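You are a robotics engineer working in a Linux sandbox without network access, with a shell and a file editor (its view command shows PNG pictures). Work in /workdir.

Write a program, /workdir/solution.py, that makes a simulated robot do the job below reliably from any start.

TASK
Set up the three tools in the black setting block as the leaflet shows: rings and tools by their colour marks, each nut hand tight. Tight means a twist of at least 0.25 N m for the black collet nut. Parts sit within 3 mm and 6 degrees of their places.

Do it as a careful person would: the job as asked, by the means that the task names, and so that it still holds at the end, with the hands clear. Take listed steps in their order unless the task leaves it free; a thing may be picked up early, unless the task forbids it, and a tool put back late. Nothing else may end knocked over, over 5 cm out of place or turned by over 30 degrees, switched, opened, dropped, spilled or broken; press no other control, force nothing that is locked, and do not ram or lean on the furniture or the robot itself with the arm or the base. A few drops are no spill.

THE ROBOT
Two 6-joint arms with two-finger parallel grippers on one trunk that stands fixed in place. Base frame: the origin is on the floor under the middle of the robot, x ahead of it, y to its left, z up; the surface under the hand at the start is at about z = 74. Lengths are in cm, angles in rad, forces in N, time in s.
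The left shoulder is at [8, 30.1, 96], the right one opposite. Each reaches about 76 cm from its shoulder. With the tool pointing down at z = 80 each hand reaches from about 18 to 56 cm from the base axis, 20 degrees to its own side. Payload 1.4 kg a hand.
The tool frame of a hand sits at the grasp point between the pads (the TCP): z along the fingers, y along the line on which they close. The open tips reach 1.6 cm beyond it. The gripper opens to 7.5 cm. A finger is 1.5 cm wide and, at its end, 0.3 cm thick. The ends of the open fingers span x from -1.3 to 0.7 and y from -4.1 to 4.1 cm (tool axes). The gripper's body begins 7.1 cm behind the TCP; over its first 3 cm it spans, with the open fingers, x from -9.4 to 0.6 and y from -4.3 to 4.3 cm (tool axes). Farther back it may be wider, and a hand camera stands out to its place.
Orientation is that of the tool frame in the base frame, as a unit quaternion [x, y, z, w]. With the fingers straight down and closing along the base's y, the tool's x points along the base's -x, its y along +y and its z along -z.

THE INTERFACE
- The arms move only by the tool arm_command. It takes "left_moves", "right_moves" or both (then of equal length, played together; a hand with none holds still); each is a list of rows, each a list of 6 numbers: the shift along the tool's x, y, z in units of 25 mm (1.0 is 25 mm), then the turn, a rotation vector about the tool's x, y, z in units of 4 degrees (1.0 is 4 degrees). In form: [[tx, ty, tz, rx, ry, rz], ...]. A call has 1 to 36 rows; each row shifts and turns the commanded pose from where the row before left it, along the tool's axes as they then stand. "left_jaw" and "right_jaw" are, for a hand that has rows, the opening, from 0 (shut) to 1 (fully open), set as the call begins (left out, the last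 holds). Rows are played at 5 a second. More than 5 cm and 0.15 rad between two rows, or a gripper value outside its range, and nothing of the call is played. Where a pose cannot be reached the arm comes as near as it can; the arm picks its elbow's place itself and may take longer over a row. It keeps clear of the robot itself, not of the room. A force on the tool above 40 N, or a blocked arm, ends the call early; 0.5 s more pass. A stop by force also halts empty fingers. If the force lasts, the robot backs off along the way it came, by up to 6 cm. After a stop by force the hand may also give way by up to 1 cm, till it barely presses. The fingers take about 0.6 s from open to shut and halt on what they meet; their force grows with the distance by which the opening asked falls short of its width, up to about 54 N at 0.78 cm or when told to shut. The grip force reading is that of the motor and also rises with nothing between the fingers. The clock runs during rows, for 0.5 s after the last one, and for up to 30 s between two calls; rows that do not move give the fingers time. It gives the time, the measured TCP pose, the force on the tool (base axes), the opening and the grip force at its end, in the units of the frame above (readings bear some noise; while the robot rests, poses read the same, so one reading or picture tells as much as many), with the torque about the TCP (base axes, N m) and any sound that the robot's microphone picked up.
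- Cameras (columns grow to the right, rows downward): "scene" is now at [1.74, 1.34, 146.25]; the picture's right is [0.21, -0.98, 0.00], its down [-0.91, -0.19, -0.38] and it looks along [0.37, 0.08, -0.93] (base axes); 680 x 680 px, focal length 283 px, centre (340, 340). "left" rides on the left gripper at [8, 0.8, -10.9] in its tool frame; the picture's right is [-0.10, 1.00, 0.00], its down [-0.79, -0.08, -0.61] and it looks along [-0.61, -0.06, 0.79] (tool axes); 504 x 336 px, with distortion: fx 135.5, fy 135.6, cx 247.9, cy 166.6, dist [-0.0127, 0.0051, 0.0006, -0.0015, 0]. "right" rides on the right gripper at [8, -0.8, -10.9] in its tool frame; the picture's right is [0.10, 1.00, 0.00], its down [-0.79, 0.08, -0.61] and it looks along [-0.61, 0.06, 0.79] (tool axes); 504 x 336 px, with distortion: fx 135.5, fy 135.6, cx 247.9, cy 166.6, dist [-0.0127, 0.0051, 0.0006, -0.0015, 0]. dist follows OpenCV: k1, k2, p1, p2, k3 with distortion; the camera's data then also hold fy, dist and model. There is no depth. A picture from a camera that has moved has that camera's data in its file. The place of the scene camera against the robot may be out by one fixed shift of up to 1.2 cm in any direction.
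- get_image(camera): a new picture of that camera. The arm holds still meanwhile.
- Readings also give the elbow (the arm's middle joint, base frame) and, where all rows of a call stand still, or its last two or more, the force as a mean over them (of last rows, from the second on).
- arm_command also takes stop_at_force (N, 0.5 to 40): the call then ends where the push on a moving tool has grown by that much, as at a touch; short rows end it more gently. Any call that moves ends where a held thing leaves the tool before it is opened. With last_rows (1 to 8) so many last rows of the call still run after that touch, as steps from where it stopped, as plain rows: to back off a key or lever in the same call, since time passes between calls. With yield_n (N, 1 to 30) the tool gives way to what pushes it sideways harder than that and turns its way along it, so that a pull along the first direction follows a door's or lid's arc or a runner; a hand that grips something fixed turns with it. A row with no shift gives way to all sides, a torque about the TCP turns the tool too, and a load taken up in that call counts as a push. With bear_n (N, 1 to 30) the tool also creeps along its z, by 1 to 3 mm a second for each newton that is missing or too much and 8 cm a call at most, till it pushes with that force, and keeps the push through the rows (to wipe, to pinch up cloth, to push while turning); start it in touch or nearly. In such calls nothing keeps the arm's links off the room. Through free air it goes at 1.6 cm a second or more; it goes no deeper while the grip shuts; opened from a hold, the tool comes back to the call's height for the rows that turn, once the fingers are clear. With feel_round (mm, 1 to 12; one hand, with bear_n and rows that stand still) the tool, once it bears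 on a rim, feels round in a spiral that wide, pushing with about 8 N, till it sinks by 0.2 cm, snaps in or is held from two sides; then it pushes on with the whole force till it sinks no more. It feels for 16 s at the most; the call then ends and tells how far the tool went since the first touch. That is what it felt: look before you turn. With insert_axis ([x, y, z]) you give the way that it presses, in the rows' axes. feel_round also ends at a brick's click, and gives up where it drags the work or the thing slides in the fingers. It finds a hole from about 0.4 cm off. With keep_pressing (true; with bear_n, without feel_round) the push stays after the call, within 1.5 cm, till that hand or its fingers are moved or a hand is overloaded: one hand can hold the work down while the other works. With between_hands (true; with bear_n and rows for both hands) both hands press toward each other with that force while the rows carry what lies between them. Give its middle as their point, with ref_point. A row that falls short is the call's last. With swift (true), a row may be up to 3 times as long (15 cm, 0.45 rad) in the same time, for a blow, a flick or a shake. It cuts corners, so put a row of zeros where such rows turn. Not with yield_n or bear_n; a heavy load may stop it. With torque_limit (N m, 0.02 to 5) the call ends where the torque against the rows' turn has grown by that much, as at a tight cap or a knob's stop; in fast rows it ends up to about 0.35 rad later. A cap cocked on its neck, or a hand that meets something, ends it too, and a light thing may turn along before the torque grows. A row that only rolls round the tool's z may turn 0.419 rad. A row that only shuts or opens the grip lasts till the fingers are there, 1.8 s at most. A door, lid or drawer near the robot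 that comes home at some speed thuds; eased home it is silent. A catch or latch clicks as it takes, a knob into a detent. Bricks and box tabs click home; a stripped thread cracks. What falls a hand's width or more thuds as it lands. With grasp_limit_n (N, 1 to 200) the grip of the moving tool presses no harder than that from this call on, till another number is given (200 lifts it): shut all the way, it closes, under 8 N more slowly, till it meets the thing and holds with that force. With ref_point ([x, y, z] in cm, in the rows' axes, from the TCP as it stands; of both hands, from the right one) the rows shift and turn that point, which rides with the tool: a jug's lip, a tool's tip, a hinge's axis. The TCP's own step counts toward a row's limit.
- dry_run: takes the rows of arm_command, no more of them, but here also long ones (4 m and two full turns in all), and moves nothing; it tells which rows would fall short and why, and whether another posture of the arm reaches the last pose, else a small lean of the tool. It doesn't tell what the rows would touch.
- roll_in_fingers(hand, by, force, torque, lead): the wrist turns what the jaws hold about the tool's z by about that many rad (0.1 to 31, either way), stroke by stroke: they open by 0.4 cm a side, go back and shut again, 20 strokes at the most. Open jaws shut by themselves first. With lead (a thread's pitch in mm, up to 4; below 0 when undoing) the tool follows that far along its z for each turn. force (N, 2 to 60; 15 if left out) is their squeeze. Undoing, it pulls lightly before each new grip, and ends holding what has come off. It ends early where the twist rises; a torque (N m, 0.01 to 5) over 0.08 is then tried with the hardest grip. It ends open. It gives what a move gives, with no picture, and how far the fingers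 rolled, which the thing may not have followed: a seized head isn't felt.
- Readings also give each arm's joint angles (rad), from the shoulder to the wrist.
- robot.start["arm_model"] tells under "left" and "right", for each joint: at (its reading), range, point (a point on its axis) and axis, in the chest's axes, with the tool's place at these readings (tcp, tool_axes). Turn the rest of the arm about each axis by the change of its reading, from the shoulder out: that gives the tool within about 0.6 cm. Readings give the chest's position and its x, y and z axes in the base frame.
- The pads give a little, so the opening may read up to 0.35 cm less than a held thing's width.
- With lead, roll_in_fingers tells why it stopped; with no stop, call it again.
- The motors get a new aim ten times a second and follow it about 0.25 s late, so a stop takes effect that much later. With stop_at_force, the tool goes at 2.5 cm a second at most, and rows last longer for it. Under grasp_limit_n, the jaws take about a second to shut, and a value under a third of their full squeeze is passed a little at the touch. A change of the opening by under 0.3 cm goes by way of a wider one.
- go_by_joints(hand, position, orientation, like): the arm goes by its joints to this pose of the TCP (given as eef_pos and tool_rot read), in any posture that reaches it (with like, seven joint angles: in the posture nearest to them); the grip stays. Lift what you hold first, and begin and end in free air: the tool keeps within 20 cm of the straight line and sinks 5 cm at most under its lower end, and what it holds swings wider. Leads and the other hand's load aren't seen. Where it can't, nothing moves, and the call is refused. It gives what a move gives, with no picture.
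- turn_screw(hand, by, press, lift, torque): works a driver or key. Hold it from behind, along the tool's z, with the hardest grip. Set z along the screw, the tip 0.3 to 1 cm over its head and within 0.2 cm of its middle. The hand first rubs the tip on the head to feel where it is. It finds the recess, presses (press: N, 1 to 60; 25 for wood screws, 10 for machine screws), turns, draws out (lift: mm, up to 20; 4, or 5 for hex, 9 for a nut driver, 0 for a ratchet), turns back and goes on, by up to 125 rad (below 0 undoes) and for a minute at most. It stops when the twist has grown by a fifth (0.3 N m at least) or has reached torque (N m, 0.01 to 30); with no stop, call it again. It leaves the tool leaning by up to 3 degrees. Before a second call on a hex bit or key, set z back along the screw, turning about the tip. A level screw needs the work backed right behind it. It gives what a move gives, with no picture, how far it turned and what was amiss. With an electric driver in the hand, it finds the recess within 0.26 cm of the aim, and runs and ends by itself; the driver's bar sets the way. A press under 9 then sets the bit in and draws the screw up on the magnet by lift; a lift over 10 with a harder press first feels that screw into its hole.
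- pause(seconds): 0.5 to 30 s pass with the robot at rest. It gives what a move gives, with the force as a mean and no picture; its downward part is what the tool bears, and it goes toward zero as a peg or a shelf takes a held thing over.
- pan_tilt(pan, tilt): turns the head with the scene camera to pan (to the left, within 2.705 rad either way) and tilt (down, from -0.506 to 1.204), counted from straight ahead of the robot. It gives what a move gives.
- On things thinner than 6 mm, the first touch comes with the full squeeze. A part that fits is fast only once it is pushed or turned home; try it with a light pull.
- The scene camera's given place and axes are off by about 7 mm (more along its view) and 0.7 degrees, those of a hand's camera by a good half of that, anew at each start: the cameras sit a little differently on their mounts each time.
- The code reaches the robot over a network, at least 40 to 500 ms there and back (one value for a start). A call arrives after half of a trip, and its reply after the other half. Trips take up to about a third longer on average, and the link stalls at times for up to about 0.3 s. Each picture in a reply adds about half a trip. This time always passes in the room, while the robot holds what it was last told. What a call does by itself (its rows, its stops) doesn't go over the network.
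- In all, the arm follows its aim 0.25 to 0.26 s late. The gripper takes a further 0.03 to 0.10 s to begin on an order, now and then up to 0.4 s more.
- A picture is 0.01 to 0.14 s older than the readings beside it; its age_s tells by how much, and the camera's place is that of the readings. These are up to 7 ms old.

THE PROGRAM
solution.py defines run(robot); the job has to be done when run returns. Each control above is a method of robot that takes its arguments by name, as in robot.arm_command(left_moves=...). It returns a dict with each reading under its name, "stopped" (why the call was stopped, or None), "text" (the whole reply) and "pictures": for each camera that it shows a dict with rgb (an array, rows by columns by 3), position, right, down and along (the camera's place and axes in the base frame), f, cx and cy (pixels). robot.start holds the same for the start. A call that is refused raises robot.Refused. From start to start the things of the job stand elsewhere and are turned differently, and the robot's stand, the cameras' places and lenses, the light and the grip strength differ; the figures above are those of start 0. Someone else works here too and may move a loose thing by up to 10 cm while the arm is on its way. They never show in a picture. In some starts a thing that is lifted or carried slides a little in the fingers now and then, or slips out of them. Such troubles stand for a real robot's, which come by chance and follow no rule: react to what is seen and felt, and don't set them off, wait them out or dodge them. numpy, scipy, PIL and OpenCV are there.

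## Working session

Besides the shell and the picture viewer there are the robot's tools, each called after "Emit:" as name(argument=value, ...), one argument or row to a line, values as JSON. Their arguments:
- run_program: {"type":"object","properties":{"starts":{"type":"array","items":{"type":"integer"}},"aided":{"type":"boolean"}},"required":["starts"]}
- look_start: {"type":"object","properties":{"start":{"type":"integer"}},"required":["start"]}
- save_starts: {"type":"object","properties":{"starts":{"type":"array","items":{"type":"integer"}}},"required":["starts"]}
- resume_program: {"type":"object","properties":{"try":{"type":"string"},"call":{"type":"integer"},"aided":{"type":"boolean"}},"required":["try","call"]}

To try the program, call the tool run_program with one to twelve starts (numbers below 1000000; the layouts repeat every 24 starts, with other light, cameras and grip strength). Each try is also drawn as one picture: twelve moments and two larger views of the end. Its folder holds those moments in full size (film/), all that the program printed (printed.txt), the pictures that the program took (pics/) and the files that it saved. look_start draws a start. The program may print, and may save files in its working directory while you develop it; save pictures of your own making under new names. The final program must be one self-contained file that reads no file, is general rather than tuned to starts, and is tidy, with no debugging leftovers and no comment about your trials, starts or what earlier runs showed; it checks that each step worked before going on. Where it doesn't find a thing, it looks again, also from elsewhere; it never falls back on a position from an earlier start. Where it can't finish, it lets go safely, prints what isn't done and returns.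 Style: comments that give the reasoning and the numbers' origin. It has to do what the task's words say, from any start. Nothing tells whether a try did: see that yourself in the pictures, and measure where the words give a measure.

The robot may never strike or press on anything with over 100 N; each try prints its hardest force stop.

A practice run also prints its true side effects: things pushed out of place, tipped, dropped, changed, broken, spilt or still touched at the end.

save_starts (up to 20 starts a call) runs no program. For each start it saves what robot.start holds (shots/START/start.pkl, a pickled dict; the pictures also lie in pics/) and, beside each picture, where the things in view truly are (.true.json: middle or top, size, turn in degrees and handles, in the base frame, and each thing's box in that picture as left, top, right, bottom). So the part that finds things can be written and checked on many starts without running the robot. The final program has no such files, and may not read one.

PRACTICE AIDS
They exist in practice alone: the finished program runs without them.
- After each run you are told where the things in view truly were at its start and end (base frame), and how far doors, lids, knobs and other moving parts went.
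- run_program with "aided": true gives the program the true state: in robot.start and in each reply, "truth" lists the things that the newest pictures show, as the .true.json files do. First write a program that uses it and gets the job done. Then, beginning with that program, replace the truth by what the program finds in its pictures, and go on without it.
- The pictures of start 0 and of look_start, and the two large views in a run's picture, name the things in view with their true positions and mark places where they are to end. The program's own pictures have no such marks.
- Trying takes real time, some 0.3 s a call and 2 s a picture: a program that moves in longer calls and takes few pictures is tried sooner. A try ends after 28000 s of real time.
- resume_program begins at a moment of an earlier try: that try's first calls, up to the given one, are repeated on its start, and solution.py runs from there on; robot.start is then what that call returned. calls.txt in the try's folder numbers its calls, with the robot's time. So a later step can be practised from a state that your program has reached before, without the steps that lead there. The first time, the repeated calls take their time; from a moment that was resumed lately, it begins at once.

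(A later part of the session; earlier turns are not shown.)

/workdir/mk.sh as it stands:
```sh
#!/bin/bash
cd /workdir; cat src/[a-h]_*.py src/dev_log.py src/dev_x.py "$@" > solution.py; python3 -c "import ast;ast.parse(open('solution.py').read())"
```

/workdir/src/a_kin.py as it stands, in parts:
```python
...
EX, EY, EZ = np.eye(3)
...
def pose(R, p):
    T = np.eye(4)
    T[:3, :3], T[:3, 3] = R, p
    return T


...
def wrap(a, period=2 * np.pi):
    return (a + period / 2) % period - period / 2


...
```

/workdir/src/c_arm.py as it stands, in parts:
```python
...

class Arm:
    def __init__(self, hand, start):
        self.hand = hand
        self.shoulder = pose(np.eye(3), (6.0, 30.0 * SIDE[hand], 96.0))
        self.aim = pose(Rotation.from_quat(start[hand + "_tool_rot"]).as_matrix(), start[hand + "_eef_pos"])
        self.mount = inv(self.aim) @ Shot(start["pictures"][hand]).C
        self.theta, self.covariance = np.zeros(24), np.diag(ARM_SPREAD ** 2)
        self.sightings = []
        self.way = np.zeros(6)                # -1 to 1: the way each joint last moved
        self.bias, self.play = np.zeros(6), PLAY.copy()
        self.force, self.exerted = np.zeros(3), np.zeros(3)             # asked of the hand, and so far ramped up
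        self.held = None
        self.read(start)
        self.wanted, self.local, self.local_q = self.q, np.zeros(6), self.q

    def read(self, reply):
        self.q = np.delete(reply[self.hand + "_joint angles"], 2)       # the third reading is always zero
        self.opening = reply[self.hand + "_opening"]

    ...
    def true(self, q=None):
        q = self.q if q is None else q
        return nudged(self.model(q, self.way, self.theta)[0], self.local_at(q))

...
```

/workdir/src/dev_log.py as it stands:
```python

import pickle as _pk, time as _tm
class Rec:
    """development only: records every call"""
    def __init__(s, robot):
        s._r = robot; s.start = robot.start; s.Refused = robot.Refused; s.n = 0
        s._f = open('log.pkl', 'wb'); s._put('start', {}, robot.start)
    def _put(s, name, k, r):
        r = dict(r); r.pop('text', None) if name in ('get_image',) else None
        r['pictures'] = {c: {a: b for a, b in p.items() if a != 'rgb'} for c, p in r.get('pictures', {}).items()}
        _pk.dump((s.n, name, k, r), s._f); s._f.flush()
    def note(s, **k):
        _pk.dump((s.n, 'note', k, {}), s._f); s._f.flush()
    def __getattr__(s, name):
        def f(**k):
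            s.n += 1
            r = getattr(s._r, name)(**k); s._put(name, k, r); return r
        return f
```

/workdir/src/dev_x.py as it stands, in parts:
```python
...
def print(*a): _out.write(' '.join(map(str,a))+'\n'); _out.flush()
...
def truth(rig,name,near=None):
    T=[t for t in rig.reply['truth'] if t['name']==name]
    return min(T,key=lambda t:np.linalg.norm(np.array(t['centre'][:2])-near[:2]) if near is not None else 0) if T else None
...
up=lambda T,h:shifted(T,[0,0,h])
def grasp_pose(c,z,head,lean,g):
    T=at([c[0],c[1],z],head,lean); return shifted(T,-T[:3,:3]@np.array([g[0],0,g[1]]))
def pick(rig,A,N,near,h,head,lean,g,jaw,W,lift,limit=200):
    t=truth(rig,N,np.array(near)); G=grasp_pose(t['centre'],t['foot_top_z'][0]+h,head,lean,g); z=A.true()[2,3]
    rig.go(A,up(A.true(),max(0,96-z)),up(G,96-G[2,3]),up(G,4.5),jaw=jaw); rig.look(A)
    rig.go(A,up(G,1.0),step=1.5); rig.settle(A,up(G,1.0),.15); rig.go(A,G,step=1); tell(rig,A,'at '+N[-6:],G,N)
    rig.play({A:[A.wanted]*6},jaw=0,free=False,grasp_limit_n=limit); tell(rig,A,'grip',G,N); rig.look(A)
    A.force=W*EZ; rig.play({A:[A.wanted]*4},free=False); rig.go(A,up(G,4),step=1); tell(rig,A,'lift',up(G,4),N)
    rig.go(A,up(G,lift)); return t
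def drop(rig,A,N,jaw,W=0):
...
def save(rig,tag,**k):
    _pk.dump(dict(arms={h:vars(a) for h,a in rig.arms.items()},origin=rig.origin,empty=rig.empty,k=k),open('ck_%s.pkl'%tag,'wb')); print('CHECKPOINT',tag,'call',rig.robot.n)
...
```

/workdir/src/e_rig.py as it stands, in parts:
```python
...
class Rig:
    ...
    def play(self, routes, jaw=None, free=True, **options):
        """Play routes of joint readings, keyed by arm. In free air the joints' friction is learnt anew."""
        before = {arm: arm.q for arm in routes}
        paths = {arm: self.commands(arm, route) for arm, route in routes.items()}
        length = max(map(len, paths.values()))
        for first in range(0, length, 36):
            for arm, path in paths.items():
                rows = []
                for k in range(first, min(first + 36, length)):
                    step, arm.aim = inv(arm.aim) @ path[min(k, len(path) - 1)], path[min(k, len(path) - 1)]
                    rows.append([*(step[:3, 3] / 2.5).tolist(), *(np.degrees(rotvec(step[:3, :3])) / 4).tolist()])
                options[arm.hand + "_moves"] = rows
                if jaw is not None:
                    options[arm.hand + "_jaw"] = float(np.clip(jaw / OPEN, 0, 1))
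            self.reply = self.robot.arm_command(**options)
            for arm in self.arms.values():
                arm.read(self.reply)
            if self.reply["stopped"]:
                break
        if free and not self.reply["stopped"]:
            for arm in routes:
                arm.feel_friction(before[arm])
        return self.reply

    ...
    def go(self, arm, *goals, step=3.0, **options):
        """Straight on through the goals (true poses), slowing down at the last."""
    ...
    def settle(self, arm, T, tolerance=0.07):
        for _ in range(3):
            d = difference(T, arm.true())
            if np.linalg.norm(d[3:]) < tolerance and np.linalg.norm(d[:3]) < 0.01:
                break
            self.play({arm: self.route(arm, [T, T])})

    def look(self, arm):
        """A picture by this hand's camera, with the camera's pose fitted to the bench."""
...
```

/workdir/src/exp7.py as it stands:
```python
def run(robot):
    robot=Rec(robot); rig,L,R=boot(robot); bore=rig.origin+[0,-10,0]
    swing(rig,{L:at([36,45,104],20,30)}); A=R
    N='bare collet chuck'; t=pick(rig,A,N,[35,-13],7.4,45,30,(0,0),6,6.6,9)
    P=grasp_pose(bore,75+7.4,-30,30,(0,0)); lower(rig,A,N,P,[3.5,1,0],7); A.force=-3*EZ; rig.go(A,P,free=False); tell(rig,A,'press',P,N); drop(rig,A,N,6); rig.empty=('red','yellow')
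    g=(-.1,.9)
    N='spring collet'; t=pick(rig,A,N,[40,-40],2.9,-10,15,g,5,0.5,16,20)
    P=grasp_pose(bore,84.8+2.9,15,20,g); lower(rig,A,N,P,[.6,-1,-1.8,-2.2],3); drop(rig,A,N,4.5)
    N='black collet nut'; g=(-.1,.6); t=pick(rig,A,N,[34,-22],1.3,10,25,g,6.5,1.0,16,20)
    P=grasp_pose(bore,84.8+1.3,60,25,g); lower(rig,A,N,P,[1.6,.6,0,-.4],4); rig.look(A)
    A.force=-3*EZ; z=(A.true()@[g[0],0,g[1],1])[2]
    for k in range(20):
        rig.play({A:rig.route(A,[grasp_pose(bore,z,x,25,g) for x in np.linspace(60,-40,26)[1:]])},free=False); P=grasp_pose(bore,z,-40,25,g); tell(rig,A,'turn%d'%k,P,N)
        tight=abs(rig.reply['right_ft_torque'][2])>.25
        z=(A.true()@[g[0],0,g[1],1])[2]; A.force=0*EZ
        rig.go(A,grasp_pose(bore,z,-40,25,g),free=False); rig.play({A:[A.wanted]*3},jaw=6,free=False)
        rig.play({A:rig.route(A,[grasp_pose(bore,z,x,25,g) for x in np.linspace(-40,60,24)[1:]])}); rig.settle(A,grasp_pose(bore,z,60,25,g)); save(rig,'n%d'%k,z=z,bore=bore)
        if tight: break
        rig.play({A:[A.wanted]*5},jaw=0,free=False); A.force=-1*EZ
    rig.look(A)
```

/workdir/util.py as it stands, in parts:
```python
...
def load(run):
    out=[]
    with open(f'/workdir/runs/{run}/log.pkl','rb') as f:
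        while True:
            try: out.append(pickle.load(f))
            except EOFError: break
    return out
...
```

```bash
cd /workdir; cat runs/013*/out.txt
```

```text
at  chuck err[-0.   -0.02  0.06] [-0.1  0.1  0.2]deg F[ 0.6 -0.8  1.2] Mz0.04 op6.01 | [32.6, -4.5, 78.9] y-17.0 t0
grip     err[-0.05 -0.02  0.02] [-0.   0.2 -0. ]deg F[ 0.8 -0.2  0.7] Mz0.04 op0.00 | [32.6, -4.5, 78.9] y-17.0 t0
lift     err[2.15 1.42 2.37] [ 3.7 -5.6  0.1]deg F[-0.3 -0.7 -1.2] Mz0.01 op0.00 | [32.6, -4.5, 78.9] y-17.0 t0
over     err[0.55 0.04 0.17] [ 0.  -1.  -0.1]deg F[-2.8 -0.8 -0.2] Mz-0.01 op0.00 | [32.6, -4.5, 78.9] y-17.0 t0
in 1.0   err[0.16 0.08 0.22] [ 0.1 -0.3  0.1]deg F[ 0.9 -0.9  1.5] Mz-0.01 op0.00 | [32.6, -4.5, 78.9] y-17.0 t0
in 0.0   err[0.15 0.08 0.27] [ 0.1 -0.3  0.1]deg F[0.6 0.3 1.4] Mz-0.01 op0.00 | [32.6, -4.5, 78.9] y-17.0 t0
press    err[-1.74 -0.23 -1.86] [-0.8  4.3  0.4]deg F[ 1.1 -0.7  1.7] Mz0.00 op0.00 | [32.6, -4.5, 78.9] y-17.0 t0
eased    err[-0.94 -0.2  -0.81] [-0.2  2.4  0.2]deg F[0.2 0.1 4.3] Mz-0.05 op0.00 | [32.6, -4.5, 78.9] y-17.0 t0
open     err[-0.57  0.77 -0.92] [1.4 1.1 0.8]deg F[-1.4 -0.2  4.6] Mz-0.02 op6.04 | [32.6, -4.5, 78.9] y-17.0 t0
away     err[-2.74 -0.01 -2.34] [-0.5  7.   0.6]deg F[-1.2 -0.4 -1.6] Mz-0.01 op6.04 | [32.6, -4.5, 78.9] y-17.0 t0
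at collet err[-0.15  0.05 -0.  ] [0.1 0.3 0.1]deg F[1.  0.1 1.3] Mz-0.06 op5.03 | [40.4, -39.7, 75.7] y19.0 t0
grip     err[-0.26  0.1  -0.21] [0.2 0.5 0.2]deg F[-0.4 -0.3  1.3] Mz-0.03 op2.65 | [40.4, -39.7, 75.7] y19.0 t0
lift     err[ 0.1   0.   -0.05] [ 0.3 -0.  -0. ]deg F[-0.2  0.4 -2.5] Mz0.00 op2.42 | [40.8, -39.9, 79.8] y19.0 t0
over     err[-0.06 -0.05  0.03] [ 0.1 -0.1 -0.1]deg F[ 3.3  1.4 -0.1] Mz-0.05 op2.42 | [49.8, -21.1, 87.4] y44.0 t5
in -1.0  err[ 0.1  -0.06  0.23] [ 0.  -0.3 -0. ]deg F[ 0.6 -0.1  0.4] Mz-0.02 op2.42 | [50.0, -21.1, 86.0] y44.0 t5
in -1.8  err[0.01 0.01 0.14] [-0.  -0.1  0.1]deg F[0.  0.1 1. ] Mz0.00 op2.42 | [50.0, -21.0, 85.2] y44.0 t5
in -2.2  err[0.13 0.03 0.23] [ 0.  -0.4  0.1]deg F[ 1.  -0.1  0.9] Mz-0.04 op2.42 | [50.1, -21.0, 84.9] y44.0 t6
eased    err[0.12 0.02 0.13] [ 0.  -0.2 -0. ]deg F[ 1.9 -0.4 -1.3] Mz-0.02 op2.42 | [50.2, -20.9, 85.0] y44.0 t6
open     err[0.12 0.02 0.13] [ 0.  -0.2 -0. ]deg F[ 0.   0.  -0.7] Mz-0.01 op4.49 | [49.6, -20.4, 75.9] y58.0 t82
away     err[-0.02  0.07 -0.1 ] [0.1 0.1 0.2]deg F[-1.   0.4 -1.4] Mz-0.02 op4.49 | [49.6, -20.4, 75.9] y58.0 t82
at et nut err[-0.41 -0.05 -0.23] [-0.5  1.  -0. ]deg F[-0.7 -1.2 -0.1] Mz0.07 op6.51 | [34.0, -21.8, 75.2] y28.0 t0
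grip     err[-0.38 -0.01 -0.21] [-0.3  0.9  0. ]deg F[ 0.7 -1.2  1.4] Mz0.06 op4.13 | [34.0, -21.9, 75.1] y28.0 t0
lift     err[0.39 0.16 0.34] [ 0.3 -0.6  0.1]deg F[-0.6  1.3 -2.6] Mz-0.01 op4.13 | [34.7, -21.7, 79.6] y29.0 t2
over     err[0.3  0.07 0.16] [ 0.3 -0.7  0.2]deg F[-0.9  0.4 -2.6] Mz-0.01 op4.13 | [49.9, -20.8, 88.0] y79.0 t2
in 0.6   err[ 0.2  -0.01  0.32] [ 0.  -0.9  0.2]deg F[-0.3 -0.4  0.6] Mz0.06 op4.13 | [49.8, -20.9, 87.2] y79.0 t2
in 0.0   err[ 0.23 -0.01  0.36] [ 0.  -0.8  0.2]deg F[ 0.2 -0.4  0.8] Mz0.00 op4.13 | [49.8, -20.9, 86.6] y79.0 t1
in -0.4  err[0.31 0.   0.39] [ 0.  -0.9  0.2]deg F[ 0.6 -0.5  0.6] Mz0.06 op4.13 | [49.9, -20.8, 86.2] y79.0 t2
turn0    err[-1.01 -0.12 -1.09] [-0.1  2.7  0.7]deg F[-5.1 -2.2 -0.9] Mz0.08 op4.13 | [48.7, -21.5, 85.1] y-21.0 t2
CHECKPOINT n0 call 90
turn1    err[-0.43  0.06 -0.39] [0.2 1.  0.3]deg F[-3.3 -1.6  0.5] Mz0.08 op0.00 | [49.6, -21.3, 77.5] y-21.0 t32
CHECKPOINT n1 call 96
turn2    err[-0.19  0.07 -0.35] [0.3 0.9 0.5]deg F[-4.3 -1.3 -0.5] Mz0.03 op0.00 | [49.6, -21.3, 77.5] y-21.0 t32
CHECKPOINT n2 call 104
turn3    err[-0.11  0.07 -0.06] [0.3 0.5 0.5]deg F[-1.  -1.6  0.6] Mz0.07 op0.00 | [49.6, -21.3, 77.5] y-21.0 t32
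CHECKPOINT n3 call 112
turn4    err[-0.28  0.01 -0.28] [0.2 0.9 0.1]deg F[-5.4 -2.3 -0.4] Mz0.06 op0.08 | [49.6, -21.3, 77.5] y-21.0 t32
CHECKPOINT n4 call 120
turn5    err[-0.27  0.17 -0.2 ] [0.1 0.8 0.7]deg F[ 2.   0.  -0.4] Mz0.04 op0.00 | [49.6, -21.3, 77.5] y-21.0 t32
CHECKPOINT n5 call 128
turn6    err[-0.35  0.09 -0.3 ] [0.  0.6 0.1]deg F[-3.7 -2.7  0.5] Mz0.05 op0.00 | [49.6, -21.3, 77.5] y-21.0 t32
CHECKPOINT n6 call 134
turn7    err[-0.29  0.09 -0.38] [0.2 0.7 0.4]deg F[-3.3 -1.9 -0.4] Mz-0.01 op0.08 | [49.6, -21.3, 77.5] y-21.0 t32
CHECKPOINT n7 call 140
turn8    err[-0.35  0.04 -0.33] [0.3 0.9 0.3]deg F[-4.2 -1.8  0.1] Mz0.04 op0.00 | [49.6, -21.3, 77.5] y-21.0 t32
CHECKPOINT n8 call 148
turn9    err[-0.21  0.11 -0.23] [0.6 0.4 0.2]deg F[-3.4 -1.6  0.8] Mz0.08 op0.00 | [49.6, -21.3, 77.5] y-21.0 t32
CHECKPOINT n9 call 155
turn10   err[-0.26  0.01 -0.35] [0.  0.3 0.3]deg F[-3.2 -1.4 -0.5] Mz0.07 op0.12 | [49.6, -21.3, 77.5] y-21.0 t32
CHECKPOINT n10 call 162
turn11   err[-0.27  0.   -0.29] [-0.1  0.6  0.3]deg F[-6.1 -2.5  0.3] Mz0.04 op0.08 | [49.6, -21.3, 77.5] y-21.0 t32
CHECKPOINT n11 call 167
turn12   err[-0.28 -0.06 -0.34] [0.2 1.1 0.3]deg F[-0.2 -1.7 -0.9] Mz0.02 op0.00 | [49.6, -21.3, 77.5] y-21.0 t32
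CHECKPOINT n12 call 175
turn13   err[-0.25 -0.   -0.27] [0.1 0.7 0.5]deg F[-5.2 -3.8  0.6] Mz0.09 op0.00 | [49.6, -21.3, 77.5] y-21.0 t32
CHECKPOINT n13 call 183
turn14   err[-0.29  0.06 -0.32] [0.  0.2 0.1]deg F[-3.7 -2.5  0.1] Mz0.03 op0.00 | [49.6, -21.3, 77.5] y-21.0 t32
CHECKPOINT n14 call 191
turn15   err[-0.11  0.1  -0.32] [0.5 0.4 0.2]deg F[-3.5 -1.5  0.9] Mz0.06 op0.00 | [49.6, -21.3, 77.5] y-21.0 t32
CHECKPOINT n15 call 199
turn16   err[-0.14 -0.04 -0.23] [0.1 0.1 0.2]deg F[-6.4 -3.1  0.1] Mz0.06 op0.00 | [49.6, -21.3, 77.5] y-21.0 t32
CHECKPOINT n16 call 206
turn17   err[-0.39  0.06 -0.4 ] [-0.2  0.6  0.5]deg F[-5.7 -2.8 -0.6] Mz0.04 op0.00 | [49.6, -21.3, 77.4] y-22.0 t31
CHECKPOINT n17 call 213
turn18   err[-0.33 -0.2  -0.35] [-0.4  0.9 -0. ]deg F[-3.5 -1.7  0. ] Mz0.06 op0.00 | [49.7, -21.2, 77.3] y-31.0 t21
CHECKPOINT n18 call 221
turn19   err[-2.38 -0.76  0.09] [-5.5  8.7 21.8]deg F[-3.4 -1.1  0.1] Mz0.02 op0.00 | [49.6, -21.2, 77.3] y-54.0 t23
CHECKPOINT n19 call 229
```

```bash
cd /workdir && python3 -c "
exec(open('lib.py').read())
L=load('013_start32')
for n,name,k,r in L[222:232]:
    print(n,name,{a:(len(b) if isinstance(b,list) else b) for a,b in k.items()},r.get('time'),r.get('right_eef_pos'),r.get('right_opening'),r.get('right_wrist_force'),r.get('stopped'),[l for l in r.get('text','').split('\n') if not l.startswith(('time','left','right','chest','head'))])
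for n,name,k,r in L[:24]:
    print(n,name,r.get('time'),r.get('right_eef_pos'),[t['centre'] for t in r.get('truth',[]) if t['name']=='bare collet chuck' and t['centre'][0]<40])
"; head -30 runs/013_start32/calls.txt; ls -la --time-style=full-iso runs/013_start32 | head -12
```

```text
222 arm_command {'right_moves': 5, 'right_jaw': 0.0} 474.9 [49.12, -21.46, 80.56] 6.04 [4.9, 7.4, -7.5] None []
223 arm_command {'right_moves': 25} 480.5 [46.97, -21.39, 80.46] 0.0 [-3.4, -1.1, 0.1] None []
224 arm_command {'right_moves': 3} 481.7 [46.88, -21.27, 80.78] 0.0 [0.9, -0.2, -1.7] None []
225 arm_command {'right_moves': 3, 'right_jaw': 0.8} 483.5 [46.99, -21.18, 80.84] 6.01 [1.0, 0.3, -1.0] None []
226 arm_command {'right_moves': 23} 488.6 [49.08, -20.24, 81.23] 6.01 [-5.4, 1.2, 1.2] None []
227 arm_command {'right_moves': 4} 490.0 [49.82, -21.89, 81.12] 6.01 [-1.2, 0.4, 1.4] None []
228 arm_command {'right_moves': 2} 491.0 [49.58, -21.69, 80.88] 6.01 [0.8, -0.2, 3.1] None []
229 arm_command {'right_moves': 2} 492.0 [49.55, -21.4, 80.9] 6.01 [2.5, -0.4, 4.2] None []
230 arm_command {'right_moves': 5, 'right_jaw': 0.0} 494.0 [48.89, -21.4, 80.57] 3.39 [-1.4, -1.0, 1.3] None []
231 get_image {'camera': 'right'} None None None None None ['']
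0 start 0.0 [21.63, -51.21, 97.53] [[34.8, -13.0, 78.9]]
1 arm_command 4.6 [45.81, -48.03, 113.72] [[34.8, -13.0, 78.9]]
2 pan_tilt 5.7 [45.81, -48.03, 113.71] [[34.8, -13.0, 78.9]]
3 get_image None None [[34.8, -13.0, 78.9]]
4 get_image None None [[34.8, -13.0, 78.9]]
5 get_image None None [[34.8, -13.0, 78.9]]
6 arm_command 10.7 [46.24, -48.02, 100.08] [[34.8, -13.0, 78.9]]
7 get_image None None [[34.8, -13.0, 78.9]]
8 get_image None None [[34.8, -13.0, 78.9]]
9 arm_command 15.1 [46.91, -10.39, 100.84] [[34.8, -13.0, 78.9]]
10 get_image None None [[34.8, -13.0, 78.9]]
11 get_image None None [[34.8, -13.0, 78.9]]
12 arm_command 18.3 [44.38, -30.11, 98.57] [[34.8, -13.0, 78.9]]
13 get_image None None [[34.8, -13.0, 78.9]]
14 get_image None None [[34.8, -13.0, 78.9]]
15 arm_command 22.0 [44.35, -30.14, 98.54] [[34.8, -13.0, 78.9]]
16 arm_command 25.4 [34.26, -12.47, 86.64] [[32.6, -4.5, 78.9]]
17 get_image None None [[32.6, -4.5, 78.9]]
18 arm_command 27.0 [34.38, -12.69, 82.88] [[32.6, -4.5, 78.9]]
19 arm_command 28.2 [34.38, -12.56, 82.1] [[32.6, -4.5, 78.9]]
20 arm_command 30.0 [34.31, -12.52, 82.09] [[32.6, -4.5, 78.9]]
21 get_image None None [[32.6, -4.5, 78.9]]
22 arm_command 31.5 [35.58, -11.73, 82.88] [[32.6, -4.5, 78.9]]
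23 arm_command 33.2 [36.59, -11.16, 88.65] [[32.6, -4.5, 78.9]]
1 4.6 s arm_command
2 5.7 s pan_tilt
3 5.8 s get_image
4 6.3 s get_image
5 6.6 s get_image
6 10.7 s arm_command
7 10.8 s get_image
8 11.1 s get_image
9 15.1 s arm_command
10 15.1 s get_image
11 15.5 s get_image
12 18.3 s arm_command
13 18.4 s get_image
14 18.7 s get_image
15 22.0 s arm_command
16 25.4 s arm_command
17 25.4 s get_image
18 27.0 s arm_command
19 28.2 s arm_command
20 30.0 s arm_command
21 30.1 s get_image
22 31.5 s arm_command
23 33.2 s arm_command
24 34.6 s arm_command
25 39.0 s arm_command
26 39.1 s get_image
27 40.9 s arm_command
28 41.9 s arm_command
29 42.9 s arm_command
30 43.8 s arm_command
total 2600
drwxr-xr-x  4 agent agent    4096 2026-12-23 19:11:09.186317618 +0000 .
drwxr-xr-x 27 agent agent    4096 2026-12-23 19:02:41.326296197 +0000 ..
-rw-r--r--  1 agent agent    5306 1970-01-01 00:00:00.000000000 +0000 calls.txt
-rw-r--r--  1 agent agent   25824 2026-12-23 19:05:43.569629190 +0000 ck_n0.pkl
-rw-r--r--  1 agent agent   25824 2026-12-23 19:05:59.442721433 +0000 ck_n1.pkl
-rw-r--r--  1 agent agent   25824 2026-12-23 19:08:30.252210681 +0000 ck_n10.pkl
-rw-r--r--  1 agent agent   25824 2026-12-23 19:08:43.849514316 +0000 ck_n11.pkl
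-rw-r--r--  1 agent agent   25824 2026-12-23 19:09:04.702269051 +0000 ck_n12.pkl
-rw-r--r--  1 agent agent   25824 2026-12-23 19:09:21.966472730 +0000 ck_n13.pkl
-rw-r--r--  1 agent agent   25824 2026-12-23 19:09:38.212573150 +0000 ck_n14.pkl
-rw-r--r--  1 agent agent   25824 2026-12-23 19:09:48.170212392 +0000 ck_n15.pkl
```

```bash
cd /workdir && python3 - <<'E'
s=open('src/dev_x.py').read()
s=s.replace("""up(G,4.5),jaw=jaw); rig.look(A)
""","""up(G,4.5),jaw=jaw); rig.look(A)
    t2=min([u for u in rig.reply['truth'] if u['name']==N],key=lambda u:abs(wrap(u['yaw']-t['yaw'],360))+np.linalg.norm(np.subtract(u['centre'],t['centre'])))
    if np.linalg.norm(np.subtract(t2['centre'],t['centre']))>.3:
        t=t2; G=grasp_pose(t['centre'],t['foot_top_z'][0]+h,head,lean,g); rig.go(A,up(G,4.5)); print('moved',t)
""")
open('src/dev_x.py','w').write(s)
s=open('src/exp7.py').read()
s=s.replace("z=(A.true()@[g[0],0,g[1],1])[2]; A.force=0*EZ","z=truth(rig,N,bore)['centre'][2]+.2; A.force=0*EZ").replace("range(20)","range(16)").replace("    N='black collet nut';","    save(rig,'collet',bore=bore); N='black collet nut';")
s=s.replace("rig.settle(A,grasp_pose(bore,z,60,25,g)); save","save").replace("np.linspace(60,-40,26)","np.linspace(60,-40,20)").replace("np.linspace(-40,60,24)[1:]","np.r_[np.linspace(-40,60,18)[1:],60]").replace("[A.wanted]*5","[A.wanted]*4")
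s=s.replace("if tight: break","if tight or z<85: break")
open('src/exp7.py','w').write(s)
E
./mk.sh src/exp7.py
```

```text
(no output)
```

Emit:
run_program(
  starts=[32],
  aided=true,
)

```text
start 32: the program ran to its end; ended at 125 s after 87 calls; force stops 0; side effects: none; picture: runs/014_start32/film.png
truly, at the start (base frame, cm): bare collet chuck middle [66.2, 23.0, 78.9], turned 58.0 degrees; red marker ring middle [49.5, 8.6, 74.7], turned -23.0 degrees; spring collet middle [50.9, -36.8, 75.7], turned -6.0 degrees; twist drill middle [57.4, -44.3, 80.2], turned -8.0 degrees; bare collet chuck middle [34.8, -13.0, 78.9], turned -15.0 degrees; yellow marker ring middle [37.5, -0.5, 74.7], turned 2.0 degrees; spring collet middle [40.4, -39.7, 75.7], turned 19.0 degrees; countersink middle [48.8, -53.6, 78.3], turned -171.0 degrees; bare collet chuck middle [57.5, 33.1, 78.9], turned -170.0 degrees; green marker ring middle [40.4, 19.5, 74.7], turned -92.0 degrees; spring collet middle [51.7, -44.2, 75.7], turned -169.0 degrees; edge finder middle [58.2, -38.8, 80.1], turned -8.0 degrees; black collet nut middle [42.1, -25.4, 75.2], turned -16.0 degrees; black collet nut middle [34.0, -21.8, 75.2], turned 28.0 degrees; black collet nut middle [31.4, -44.5, 75.2], turned -155.0 degrees; square flange middle [37.9, -60.1, 74.8], turned -95.0 degrees
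truly, at the end (base frame, cm): bare collet chuck middle [66.2, 23.0, 78.9], turned 58.0 degrees; red marker ring middle [49.5, 8.6, 74.7], turned -23.0 degrees; spring collet middle [50.9, -36.8, 75.7], turned -6.0 degrees; twist drill middle [57.4, -44.3, 80.2], turned -8.0 degrees; bare collet chuck middle [34.1, -13.3, 78.9], turned -14.0 degrees; yellow marker ring middle [37.5, -0.5, 74.7], turned 2.0 degrees; spring collet middle [40.2, -40.0, 75.7], turned 23.0 degrees; countersink middle [48.8, -53.6, 78.3], turned -171.0 degrees; bare collet chuck middle [57.5, 33.1, 78.9], turned -170.0 degrees; green marker ring middle [40.4, 19.5, 74.7], turned -92.0 degrees; spring collet middle [51.7, -44.2, 75.7], turned -169.0 degrees; edge finder middle [58.2, -38.8, 80.1], turned -8.0 degrees; black collet nut middle [42.1, -25.4, 75.2], turned -16.0 degrees; black collet nut middle [49.4, -21.2, 76.0], turned -28.0 degrees; black collet nut middle [31.4, -44.5, 75.2], turned -155.0 degrees; collet stand middle [45.9, -39.1, 74.8], turned -90.0 degrees
```

```bash
cd /workdir; cat runs/014*/out.txt
```

```text
at  chuck err[-0.1   0.04  0.01] [ 0.3 -0.   0.3]deg F[-0.3  0.3  1.9] Mz0.02 op6.01 | [34.8, -13.0, 78.9] y-15.0 t0
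grip     err[-0.01 -0.01  0.03] [ 0.3 -0.1  0. ]deg F[-0.4 -0.6  1.9] Mz0.03 op3.94 | [34.8, -13.0, 78.9] y-15.0 t0
lift     err[2.06 1.25 2.08] [ 3.5 -5.3  0.1]deg F[ 0.3 -0.7 -0.4] Mz0.03 op0.00 | [34.1, -13.3, 78.9] y-14.0 t0 STOP stopped in row 6 (right hand): the held thing left the tool; the commanded pose is now the measured one ##stopped in row 6 (right hand): the held thing left the tool; the commanded pose is now the measured one
over     err[ 0.18 -0.05 -0.05] [ 0.1 -0.3 -0.3]deg F[-2.5 -1.2 -1.7] Mz0.01 op0.00 | [34.1, -13.3, 78.9] y-14.0 t0
in 1.0   err[0.24 0.08 0.25] [ 0.  -0.6  0.2]deg F[ 0.  -0.7  0.9] Mz-0.01 op0.00 | [34.1, -13.3, 78.9] y-14.0 t0
in 0.0   err[0.21 0.06 0.09] [ 0.  -0.5  0.2]deg F[-0.4 -0.1  1.6] Mz-0.03 op0.00 | [34.1, -13.3, 78.9] y-14.0 t0
press    err[-1.64 -0.33 -1.93] [-0.9  4.2  0.4]deg F[1.4 0.3 0.7] Mz0.01 op0.00 | [34.1, -13.3, 78.9] y-14.0 t0
eased    err[-0.85 -0.15 -0.83] [-0.4  2.3  0.3]deg F[ 0.9 -1.6  4.1] Mz-0.01 op0.00 | [34.1, -13.3, 78.9] y-14.0 t0
open     err[-0.16  1.05 -0.8 ] [1.7 0.5 1.3]deg F[0.7 2.2 4.5] Mz-0.02 op6.01 | [34.1, -13.3, 78.9] y-14.0 t0
away     err[-2.69 -0.08 -2.33] [-0.3  6.7  0.9]deg F[ 0.4  1.1 -2. ] Mz-0.04 op6.01 | [34.1, -13.3, 78.9] y-14.0 t0
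at collet err[ 0.01 -0.08 -0.09] [ 0.1 -0.1 -0.2]deg F[0.4 0.5 0.8] Mz0.01 op4.99 | [40.4, -39.7, 75.7] y19.0 t0
grip     err[-0.17 -0.05 -0.26] [0.  0.  0.1]deg F[-0.7  0.2  3.7] Mz-0.04 op2.54 | [40.4, -39.8, 75.7] y19.0 t0
lift     err[-0.07  0.   -0.09] [-0.1 -0.1  0.1]deg F[ 0.  -0.9 -2. ] Mz-0.03 op2.42 | [40.4, -39.8, 79.8] y20.0 t0
over     err[-0.04  0.1   0.21] [-0.1 -0.3  0.2]deg F[3.8 1.6 0.8] Mz-0.02 op0.00 | [50.9, -36.8, 75.7] y-6.0 t0
in -1.0  err[-0.09  0.09 -0.  ] [-0.1  0.1  0.3]deg F[0.9 0.9 1.4] Mz-0.04 op0.00 | [50.9, -36.8, 75.7] y-6.0 t0
in -1.8  err[0.01 0.01 0.07] [0.1 0.3 0. ]deg F[0.3 0.1 1.6] Mz0.05 op0.00 | [50.9, -36.8, 75.7] y-6.0 t0
in -2.2  err[0.04 0.01 0.16] [0.1 0.2 0.1]deg F[0.1 0.2 1.6] Mz0.02 op0.00 | [50.9, -36.8, 75.7] y-6.0 t0
eased    err[-0.09 -0.01 -0.12] [-0.   0.3 -0.1]deg F[-1.2  0.7  0.8] Mz-0.03 op0.00 | [50.9, -36.8, 75.7] y-6.0 t0
open     err[-0.24  0.04 -0.22] [ 0.3  0.7 -0. ]deg F[-3.1  0.4 -0.9] Mz0.01 op4.49 | [50.9, -36.8, 75.7] y-6.0 t0
away     err[-0.39 -0.01 -0.39] [0.1 1.1 0.3]deg F[ 0.3  0.1 -1.7] Mz0.00 op4.49 | [50.9, -36.8, 75.7] y-6.0 t0
CHECKPOINT collet call 64
at et nut err[-0.03  0.03 -0.01] [-0.   0.2 -0. ]deg F[-0.1 -0.6  2.1] Mz0.05 op6.47 | [34.0, -21.8, 75.2] y28.0 t0
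grip     err[-0.05  0.02 -0.15] [ 0.1 -0.1 -0. ]deg F[-0.2  0.5  2.1] Mz-0.01 op4.10 | [34.0, -21.9, 75.2] y28.0 t0
lift     err[0.17 0.08 0.08] [ 0.1 -0.5  0.1]deg F[ 0.3  0.4 -2.9] Mz0.01 op4.10 | [34.1, -21.8, 79.3] y29.0 t0
over     err[-0.01  0.1  -0.02] [0.  0.  0.1]deg F[-0.4  0.8 -0.9] Mz0.01 op4.10 | [49.4, -21.0, 87.7] y79.0 t1
in 0.6   err[-0.05 -0.    0.04] [ 0.1  0.1 -0. ]deg F[1.3 1.  0.4] Mz-0.06 op4.10 | [49.3, -21.2, 86.8] y78.0 t1
in 0.0   err[-0.04 -0.01  0.09] [ 0.1  0.2 -0.1]deg F[ 1.4  0.5 -0.7] Mz-0.01 op4.10 | [49.3, -21.2, 86.2] y78.0 t1
in -0.4  err[0.06 0.04 0.11] [ 0.1 -0.  -0. ]deg F[0.3 0.6 0.8] Mz-0.02 op4.10 | [49.4, -21.2, 85.9] y78.0 t1
turn0    err[-0.98 -0.01 -1.17] [-0.   2.6  0.3]deg F[-2.8 -1.9 -1.1] Mz0.06 op4.10 | [48.4, -21.3, 84.6] y-21.0 t3
CHECKPOINT n0 call 86
```

```bash
cd /workdir && python3 -c "
exec(open('lib.py').read())
L=load('014_start32')
for n,name,k,r in L[18:24]+L[44:56]:
    print(n,name,{a:(len(b) if isinstance(b,list) else b) for a,b in k.items()},r.get('time'),r.get('right_eef_pos'),r.get('right_opening'),r.get('right_grip_force'),r.get('stopped'),[(t['centre'],t['tilt']) for t in r.get('truth',[]) if t['name']=='spring collet' and t['centre'][0]<45])
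"; cat runs/014_start32/printed.txt | head
```

```text
18 arm_command {'right_moves': 5} 27.0 [34.38, -12.71, 83.07] 6.01 0.1 None [([40.4, -39.7, 75.7], 0)]
19 arm_command {'right_moves': 3} 28.2 [34.28, -12.62, 82.12] 6.01 0.0 None [([40.4, -39.7, 75.7], 0)]
20 arm_command {'grasp_limit_n': 200, 'right_moves': 6, 'right_jaw': 0.0} 29.9 [34.32, -12.64, 82.09] 3.94 58.7 None [([40.4, -39.7, 75.7], 0)]
21 get_image {'camera': 'right'} None None None None None [([40.4, -39.7, 75.7], 0)]
22 arm_command {'right_moves': 4} 31.4 [34.4, -12.58, 82.23] 3.94 58.5 None [([40.4, -39.7, 75.7], 0)]
23 arm_command {'right_moves': 6} 33.5 [36.51, -11.46, 88.35] 0.0 41.4 stopped in row 6 (right hand): the held thing left the tool; the commanded pose is now the measured one [([40.4, -39.7, 75.7], 0)]
44 arm_command {'right_moves': 2} 62.9 [40.32, -40.27, 79.48] 4.99 0.1 None [([40.4, -39.7, 75.7], 0)]
45 arm_command {'right_moves': 4} 64.2 [40.22, -40.34, 78.13] 4.99 0.1 None [([40.4, -39.7, 75.7], 0)]
46 arm_command {'grasp_limit_n': 20, 'right_moves': 6, 'right_jaw': 0.0} 66.0 [40.05, -40.3, 77.94] 2.54 0.1 None [([40.4, -39.8, 75.7], 0)]
47 get_image {'camera': 'right'} None None None None None [([40.4, -39.8, 75.7], 0)]
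48 arm_command {'right_moves': 4} 67.7 [40.06, -40.29, 77.94] 2.42 16.3 None [([40.4, -39.8, 75.7], 0)]
49 arm_command {'right_moves': 7} 69.7 [40.16, -40.08, 82.13] 2.42 16.1 None [([40.4, -39.8, 79.8], 0)]
50 arm_command {'right_moves': 7} 72.2 [40.3, -39.85, 94.84] 0.0 0.0 stopped in row 7 (right hand): the held thing left the tool; the commanded pose is now the measured one [([40.2, -40.0, 75.7], 0)]
51 arm_command {'right_moves': 10} 74.8 [48.68, -20.95, 90.66] 0.0 45.4 None [([40.2, -40.0, 75.7], 0)]
52 get_image {'camera': 'right'} None None None None None [([40.2, -40.0, 75.7], 0)]
53 arm_command {'right_moves': 4} 76.3 [48.95, -20.86, 89.54] 0.0 45.8 None [([40.2, -40.0, 75.7], 0)]
54 arm_command {'right_moves': 2} 77.3 [49.01, -20.8, 89.38] 0.0 45.4 None [([40.2, -40.0, 75.7], 0)]
55 arm_command {'right_moves': 2} 78.2 [49.24, -20.77, 89.69] 0.0 45.4 None [([40.2, -40.0, 75.7], 0)]
```

```bash
cd /workdir && python3 - <<'E'
s=open('src/e_rig.py').read()
s=s.replace("""            if self.reply["stopped"]:
                break
""","""            if self.reply["stopped"]:                                   # the command is now the measured pose
                for arm in routes:
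                    arm.aim, arm.wanted, arm.exerted = reading(self.reply, arm.hand), arm.q, np.zeros(3)
                break
""")
open('src/e_rig.py','w').write(s)
s=open('src/c_arm.py').read()
s=s.replace("""class Arm:
""","""def reading(reply, hand):
    return pose(Rotation.from_quat(reply[hand + "_tool_rot"]).as_matrix(), reply[hand + "_eef_pos"])


class Arm:
""").replace("""pose(Rotation.from_quat(start[hand + "_tool_rot"]).as_matrix(), start[hand + "_eef_pos"])""","reading(start, hand)")
open('src/c_arm.py','w').write(s)
s=open('src/dev_x.py').read()
s=s.replace("def pick(rig,A,N,near,h,head,lean,g,jaw,W,lift,limit=200):","""def pick(rig,A,*a):
    for k in range(4):
        t=pick1(rig,A,*a)
        if A.opening>.3: return t
        A.force=0*EZ; print('SLIPPED'); rig.look(A)
def pick1(rig,A,N,near,h,head,lean,g,jaw,W,lift,limit=200):""").replace("    rig.go(A,up(G,lift)); return t","    if A.opening>.3: rig.go(A,up(G,lift))\n    return t").replace("[A.wanted]*6},jaw=0","[A.wanted]*8},jaw=0")
open('src/dev_x.py','w').write(s)
E
sed -i 's/\[A.wanted\]\*4},jaw=0/[A.wanted]*7},jaw=0/' src/exp7.py
./mk.sh src/exp7.py
```

```text
(no output)
```

Emit:
run_program(
  starts=[32,56],
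  aided=true,
)

```text
start 32: the program ran to its end; ended at 336 s after 160 calls; force stops 0; side effects: none; picture: runs/015_start32/film.png
truly, at the start (base frame, cm): bare collet chuck middle [66.2, 23.0, 78.9], turned 58.0 degrees; red marker ring middle [49.5, 8.6, 74.7], turned -23.0 degrees; spring collet middle [50.9, -36.8, 75.7], turned -6.0 degrees; twist drill middle [57.4, -44.3, 80.2], turned -8.0 degrees; bare collet chuck middle [34.8, -13.0, 78.9], turned -15.0 degrees; yellow marker ring middle [37.5, -0.5, 74.7], turned 2.0 degrees; spring collet middle [40.4, -39.7, 75.7], turned 19.0 degrees; countersink middle [48.8, -53.6, 78.3], turned -171.0 degrees; bare collet chuck middle [57.5, 33.1, 78.9], turned -170.0 degrees; green marker ring middle [40.4, 19.5, 74.7], turned -92.0 degrees; spring collet middle [51.7, -44.2, 75.7], turned -169.0 degrees; edge finder middle [58.2, -38.8, 80.1], turned -8.0 degrees; black collet nut middle [42.1, -25.4, 75.2], turned -16.0 degrees; black collet nut middle [34.0, -21.8, 75.2], turned 28.0 degrees; black collet nut middle [31.4, -44.5, 75.2], turned -155.0 degrees; square flange middle [37.9, -60.1, 74.8], turned -95.0 degrees
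truly, at the end (base frame, cm): bare collet chuck middle [66.2, 23.0, 78.9], turned 58.0 degrees; red marker ring middle [49.5, 8.6, 74.7], turned -23.0 degrees; spring collet middle [50.9, -36.8, 75.7], turned -6.0 degrees; twist drill middle [57.4, -44.3, 80.2], turned -8.0 degrees; bare collet chuck middle [49.4, -21.1, 79.9], turned -93.0 degrees; yellow marker ring middle [37.5, -0.5, 74.7], turned 2.0 degrees; spring collet middle [49.4, -21.1, 84.1], turned -2.0 degrees; countersink middle [48.8, -53.6, 78.3], turned -171.0 degrees; bare collet chuck middle [57.5, 33.1, 78.9], turned -170.0 degrees; green marker ring middle [40.4, 19.5, 74.7], turned -92.0 degrees; spring collet middle [51.7, -44.2, 75.7], turned -169.0 degrees; edge finder middle [58.2, -38.8, 80.1], turned -8.0 degrees; black collet nut middle [42.1, -25.4, 75.2], turned -16.0 degrees; black collet nut middle [49.4, -21.1, 85.1], turned -25.0 degrees; black collet nut middle [31.4, -44.5, 75.2], turned -155.0 degrees; collet stand middle [45.9, -39.1, 74.8], turned -90.0 degrees

start 56: the program ran to its end; ended at 356 s after 164 calls; force stops 0; side effects: none; picture: runs/015_start56/film.png
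truly, at the start (base frame, cm): bare collet chuck middle [66.2, 23.0, 78.9], turned 58.0 degrees; red marker ring middle [49.5, 8.6, 74.7], turned -23.0 degrees; spring collet middle [50.9, -36.8, 75.7], turned -6.0 degrees; twist drill middle [57.4, -44.3, 80.2], turned -8.0 degrees; bare collet chuck middle [34.8, -13.0, 78.9], turned -15.0 degrees; yellow marker ring middle [37.5, -0.5, 74.7], turned 2.0 degrees; spring collet middle [40.4, -39.7, 75.7], turned 19.0 degrees; countersink middle [48.8, -53.6, 78.3], turned -171.0 degrees; bare collet chuck middle [57.5, 33.1, 78.9], turned -170.0 degrees; green marker ring middle [40.4, 19.5, 74.7], turned -92.0 degrees; spring collet middle [51.7, -44.2, 75.7], turned -169.0 degrees; edge finder middle [58.2, -38.8, 80.1], turned -8.0 degrees; black collet nut middle [42.1, -25.4, 75.2], turned -16.0 degrees; black collet nut middle [34.0, -21.8, 75.2], turned 28.0 degrees; black collet nut middle [31.4, -44.5, 75.2], turned -155.0 degrees; aluminium gripper finger middle [33.9, 42.9, 77.1], turned -90.0 degrees
truly, at the end (base frame, cm): bare collet chuck middle [66.2, 23.0, 78.9], turned 58.0 degrees; red marker ring middle [49.5, 8.6, 74.7], turned -23.0 degrees; spring collet middle [50.9, -36.8, 75.7], turned -6.0 degrees; twist drill middle [57.4, -44.3, 80.2], turned -8.0 degrees; bare collet chuck middle [49.4, -21.1, 79.9], turned -93.0 degrees; yellow marker ring middle [37.5, -0.5, 74.7], turned 2.0 degrees; spring collet middle [49.4, -21.1, 84.1], turned 4.0 degrees; countersink middle [48.8, -53.6, 78.3], turned -171.0 degrees; bare collet chuck middle [57.5, 33.1, 78.9], turned -170.0 degrees; green marker ring middle [40.4, 19.5, 74.7], turned -92.0 degrees; spring collet middle [51.7, -44.2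, 75.7], turned -169.0 degrees; edge finder middle [58.2, -38.8, 80.1], turned -8.0 degrees; black collet nut middle [42.1, -25.4, 75.2], turned -16.0 degrees; black collet nut middle [49.4, -21.1, 85.1], turned -27.0 degrees; black collet nut middle [31.4, -44.5, 75.2], turned -155.0 degrees; collet stand middle [45.9, -39.1, 74.8], turned -90.0 degrees
```

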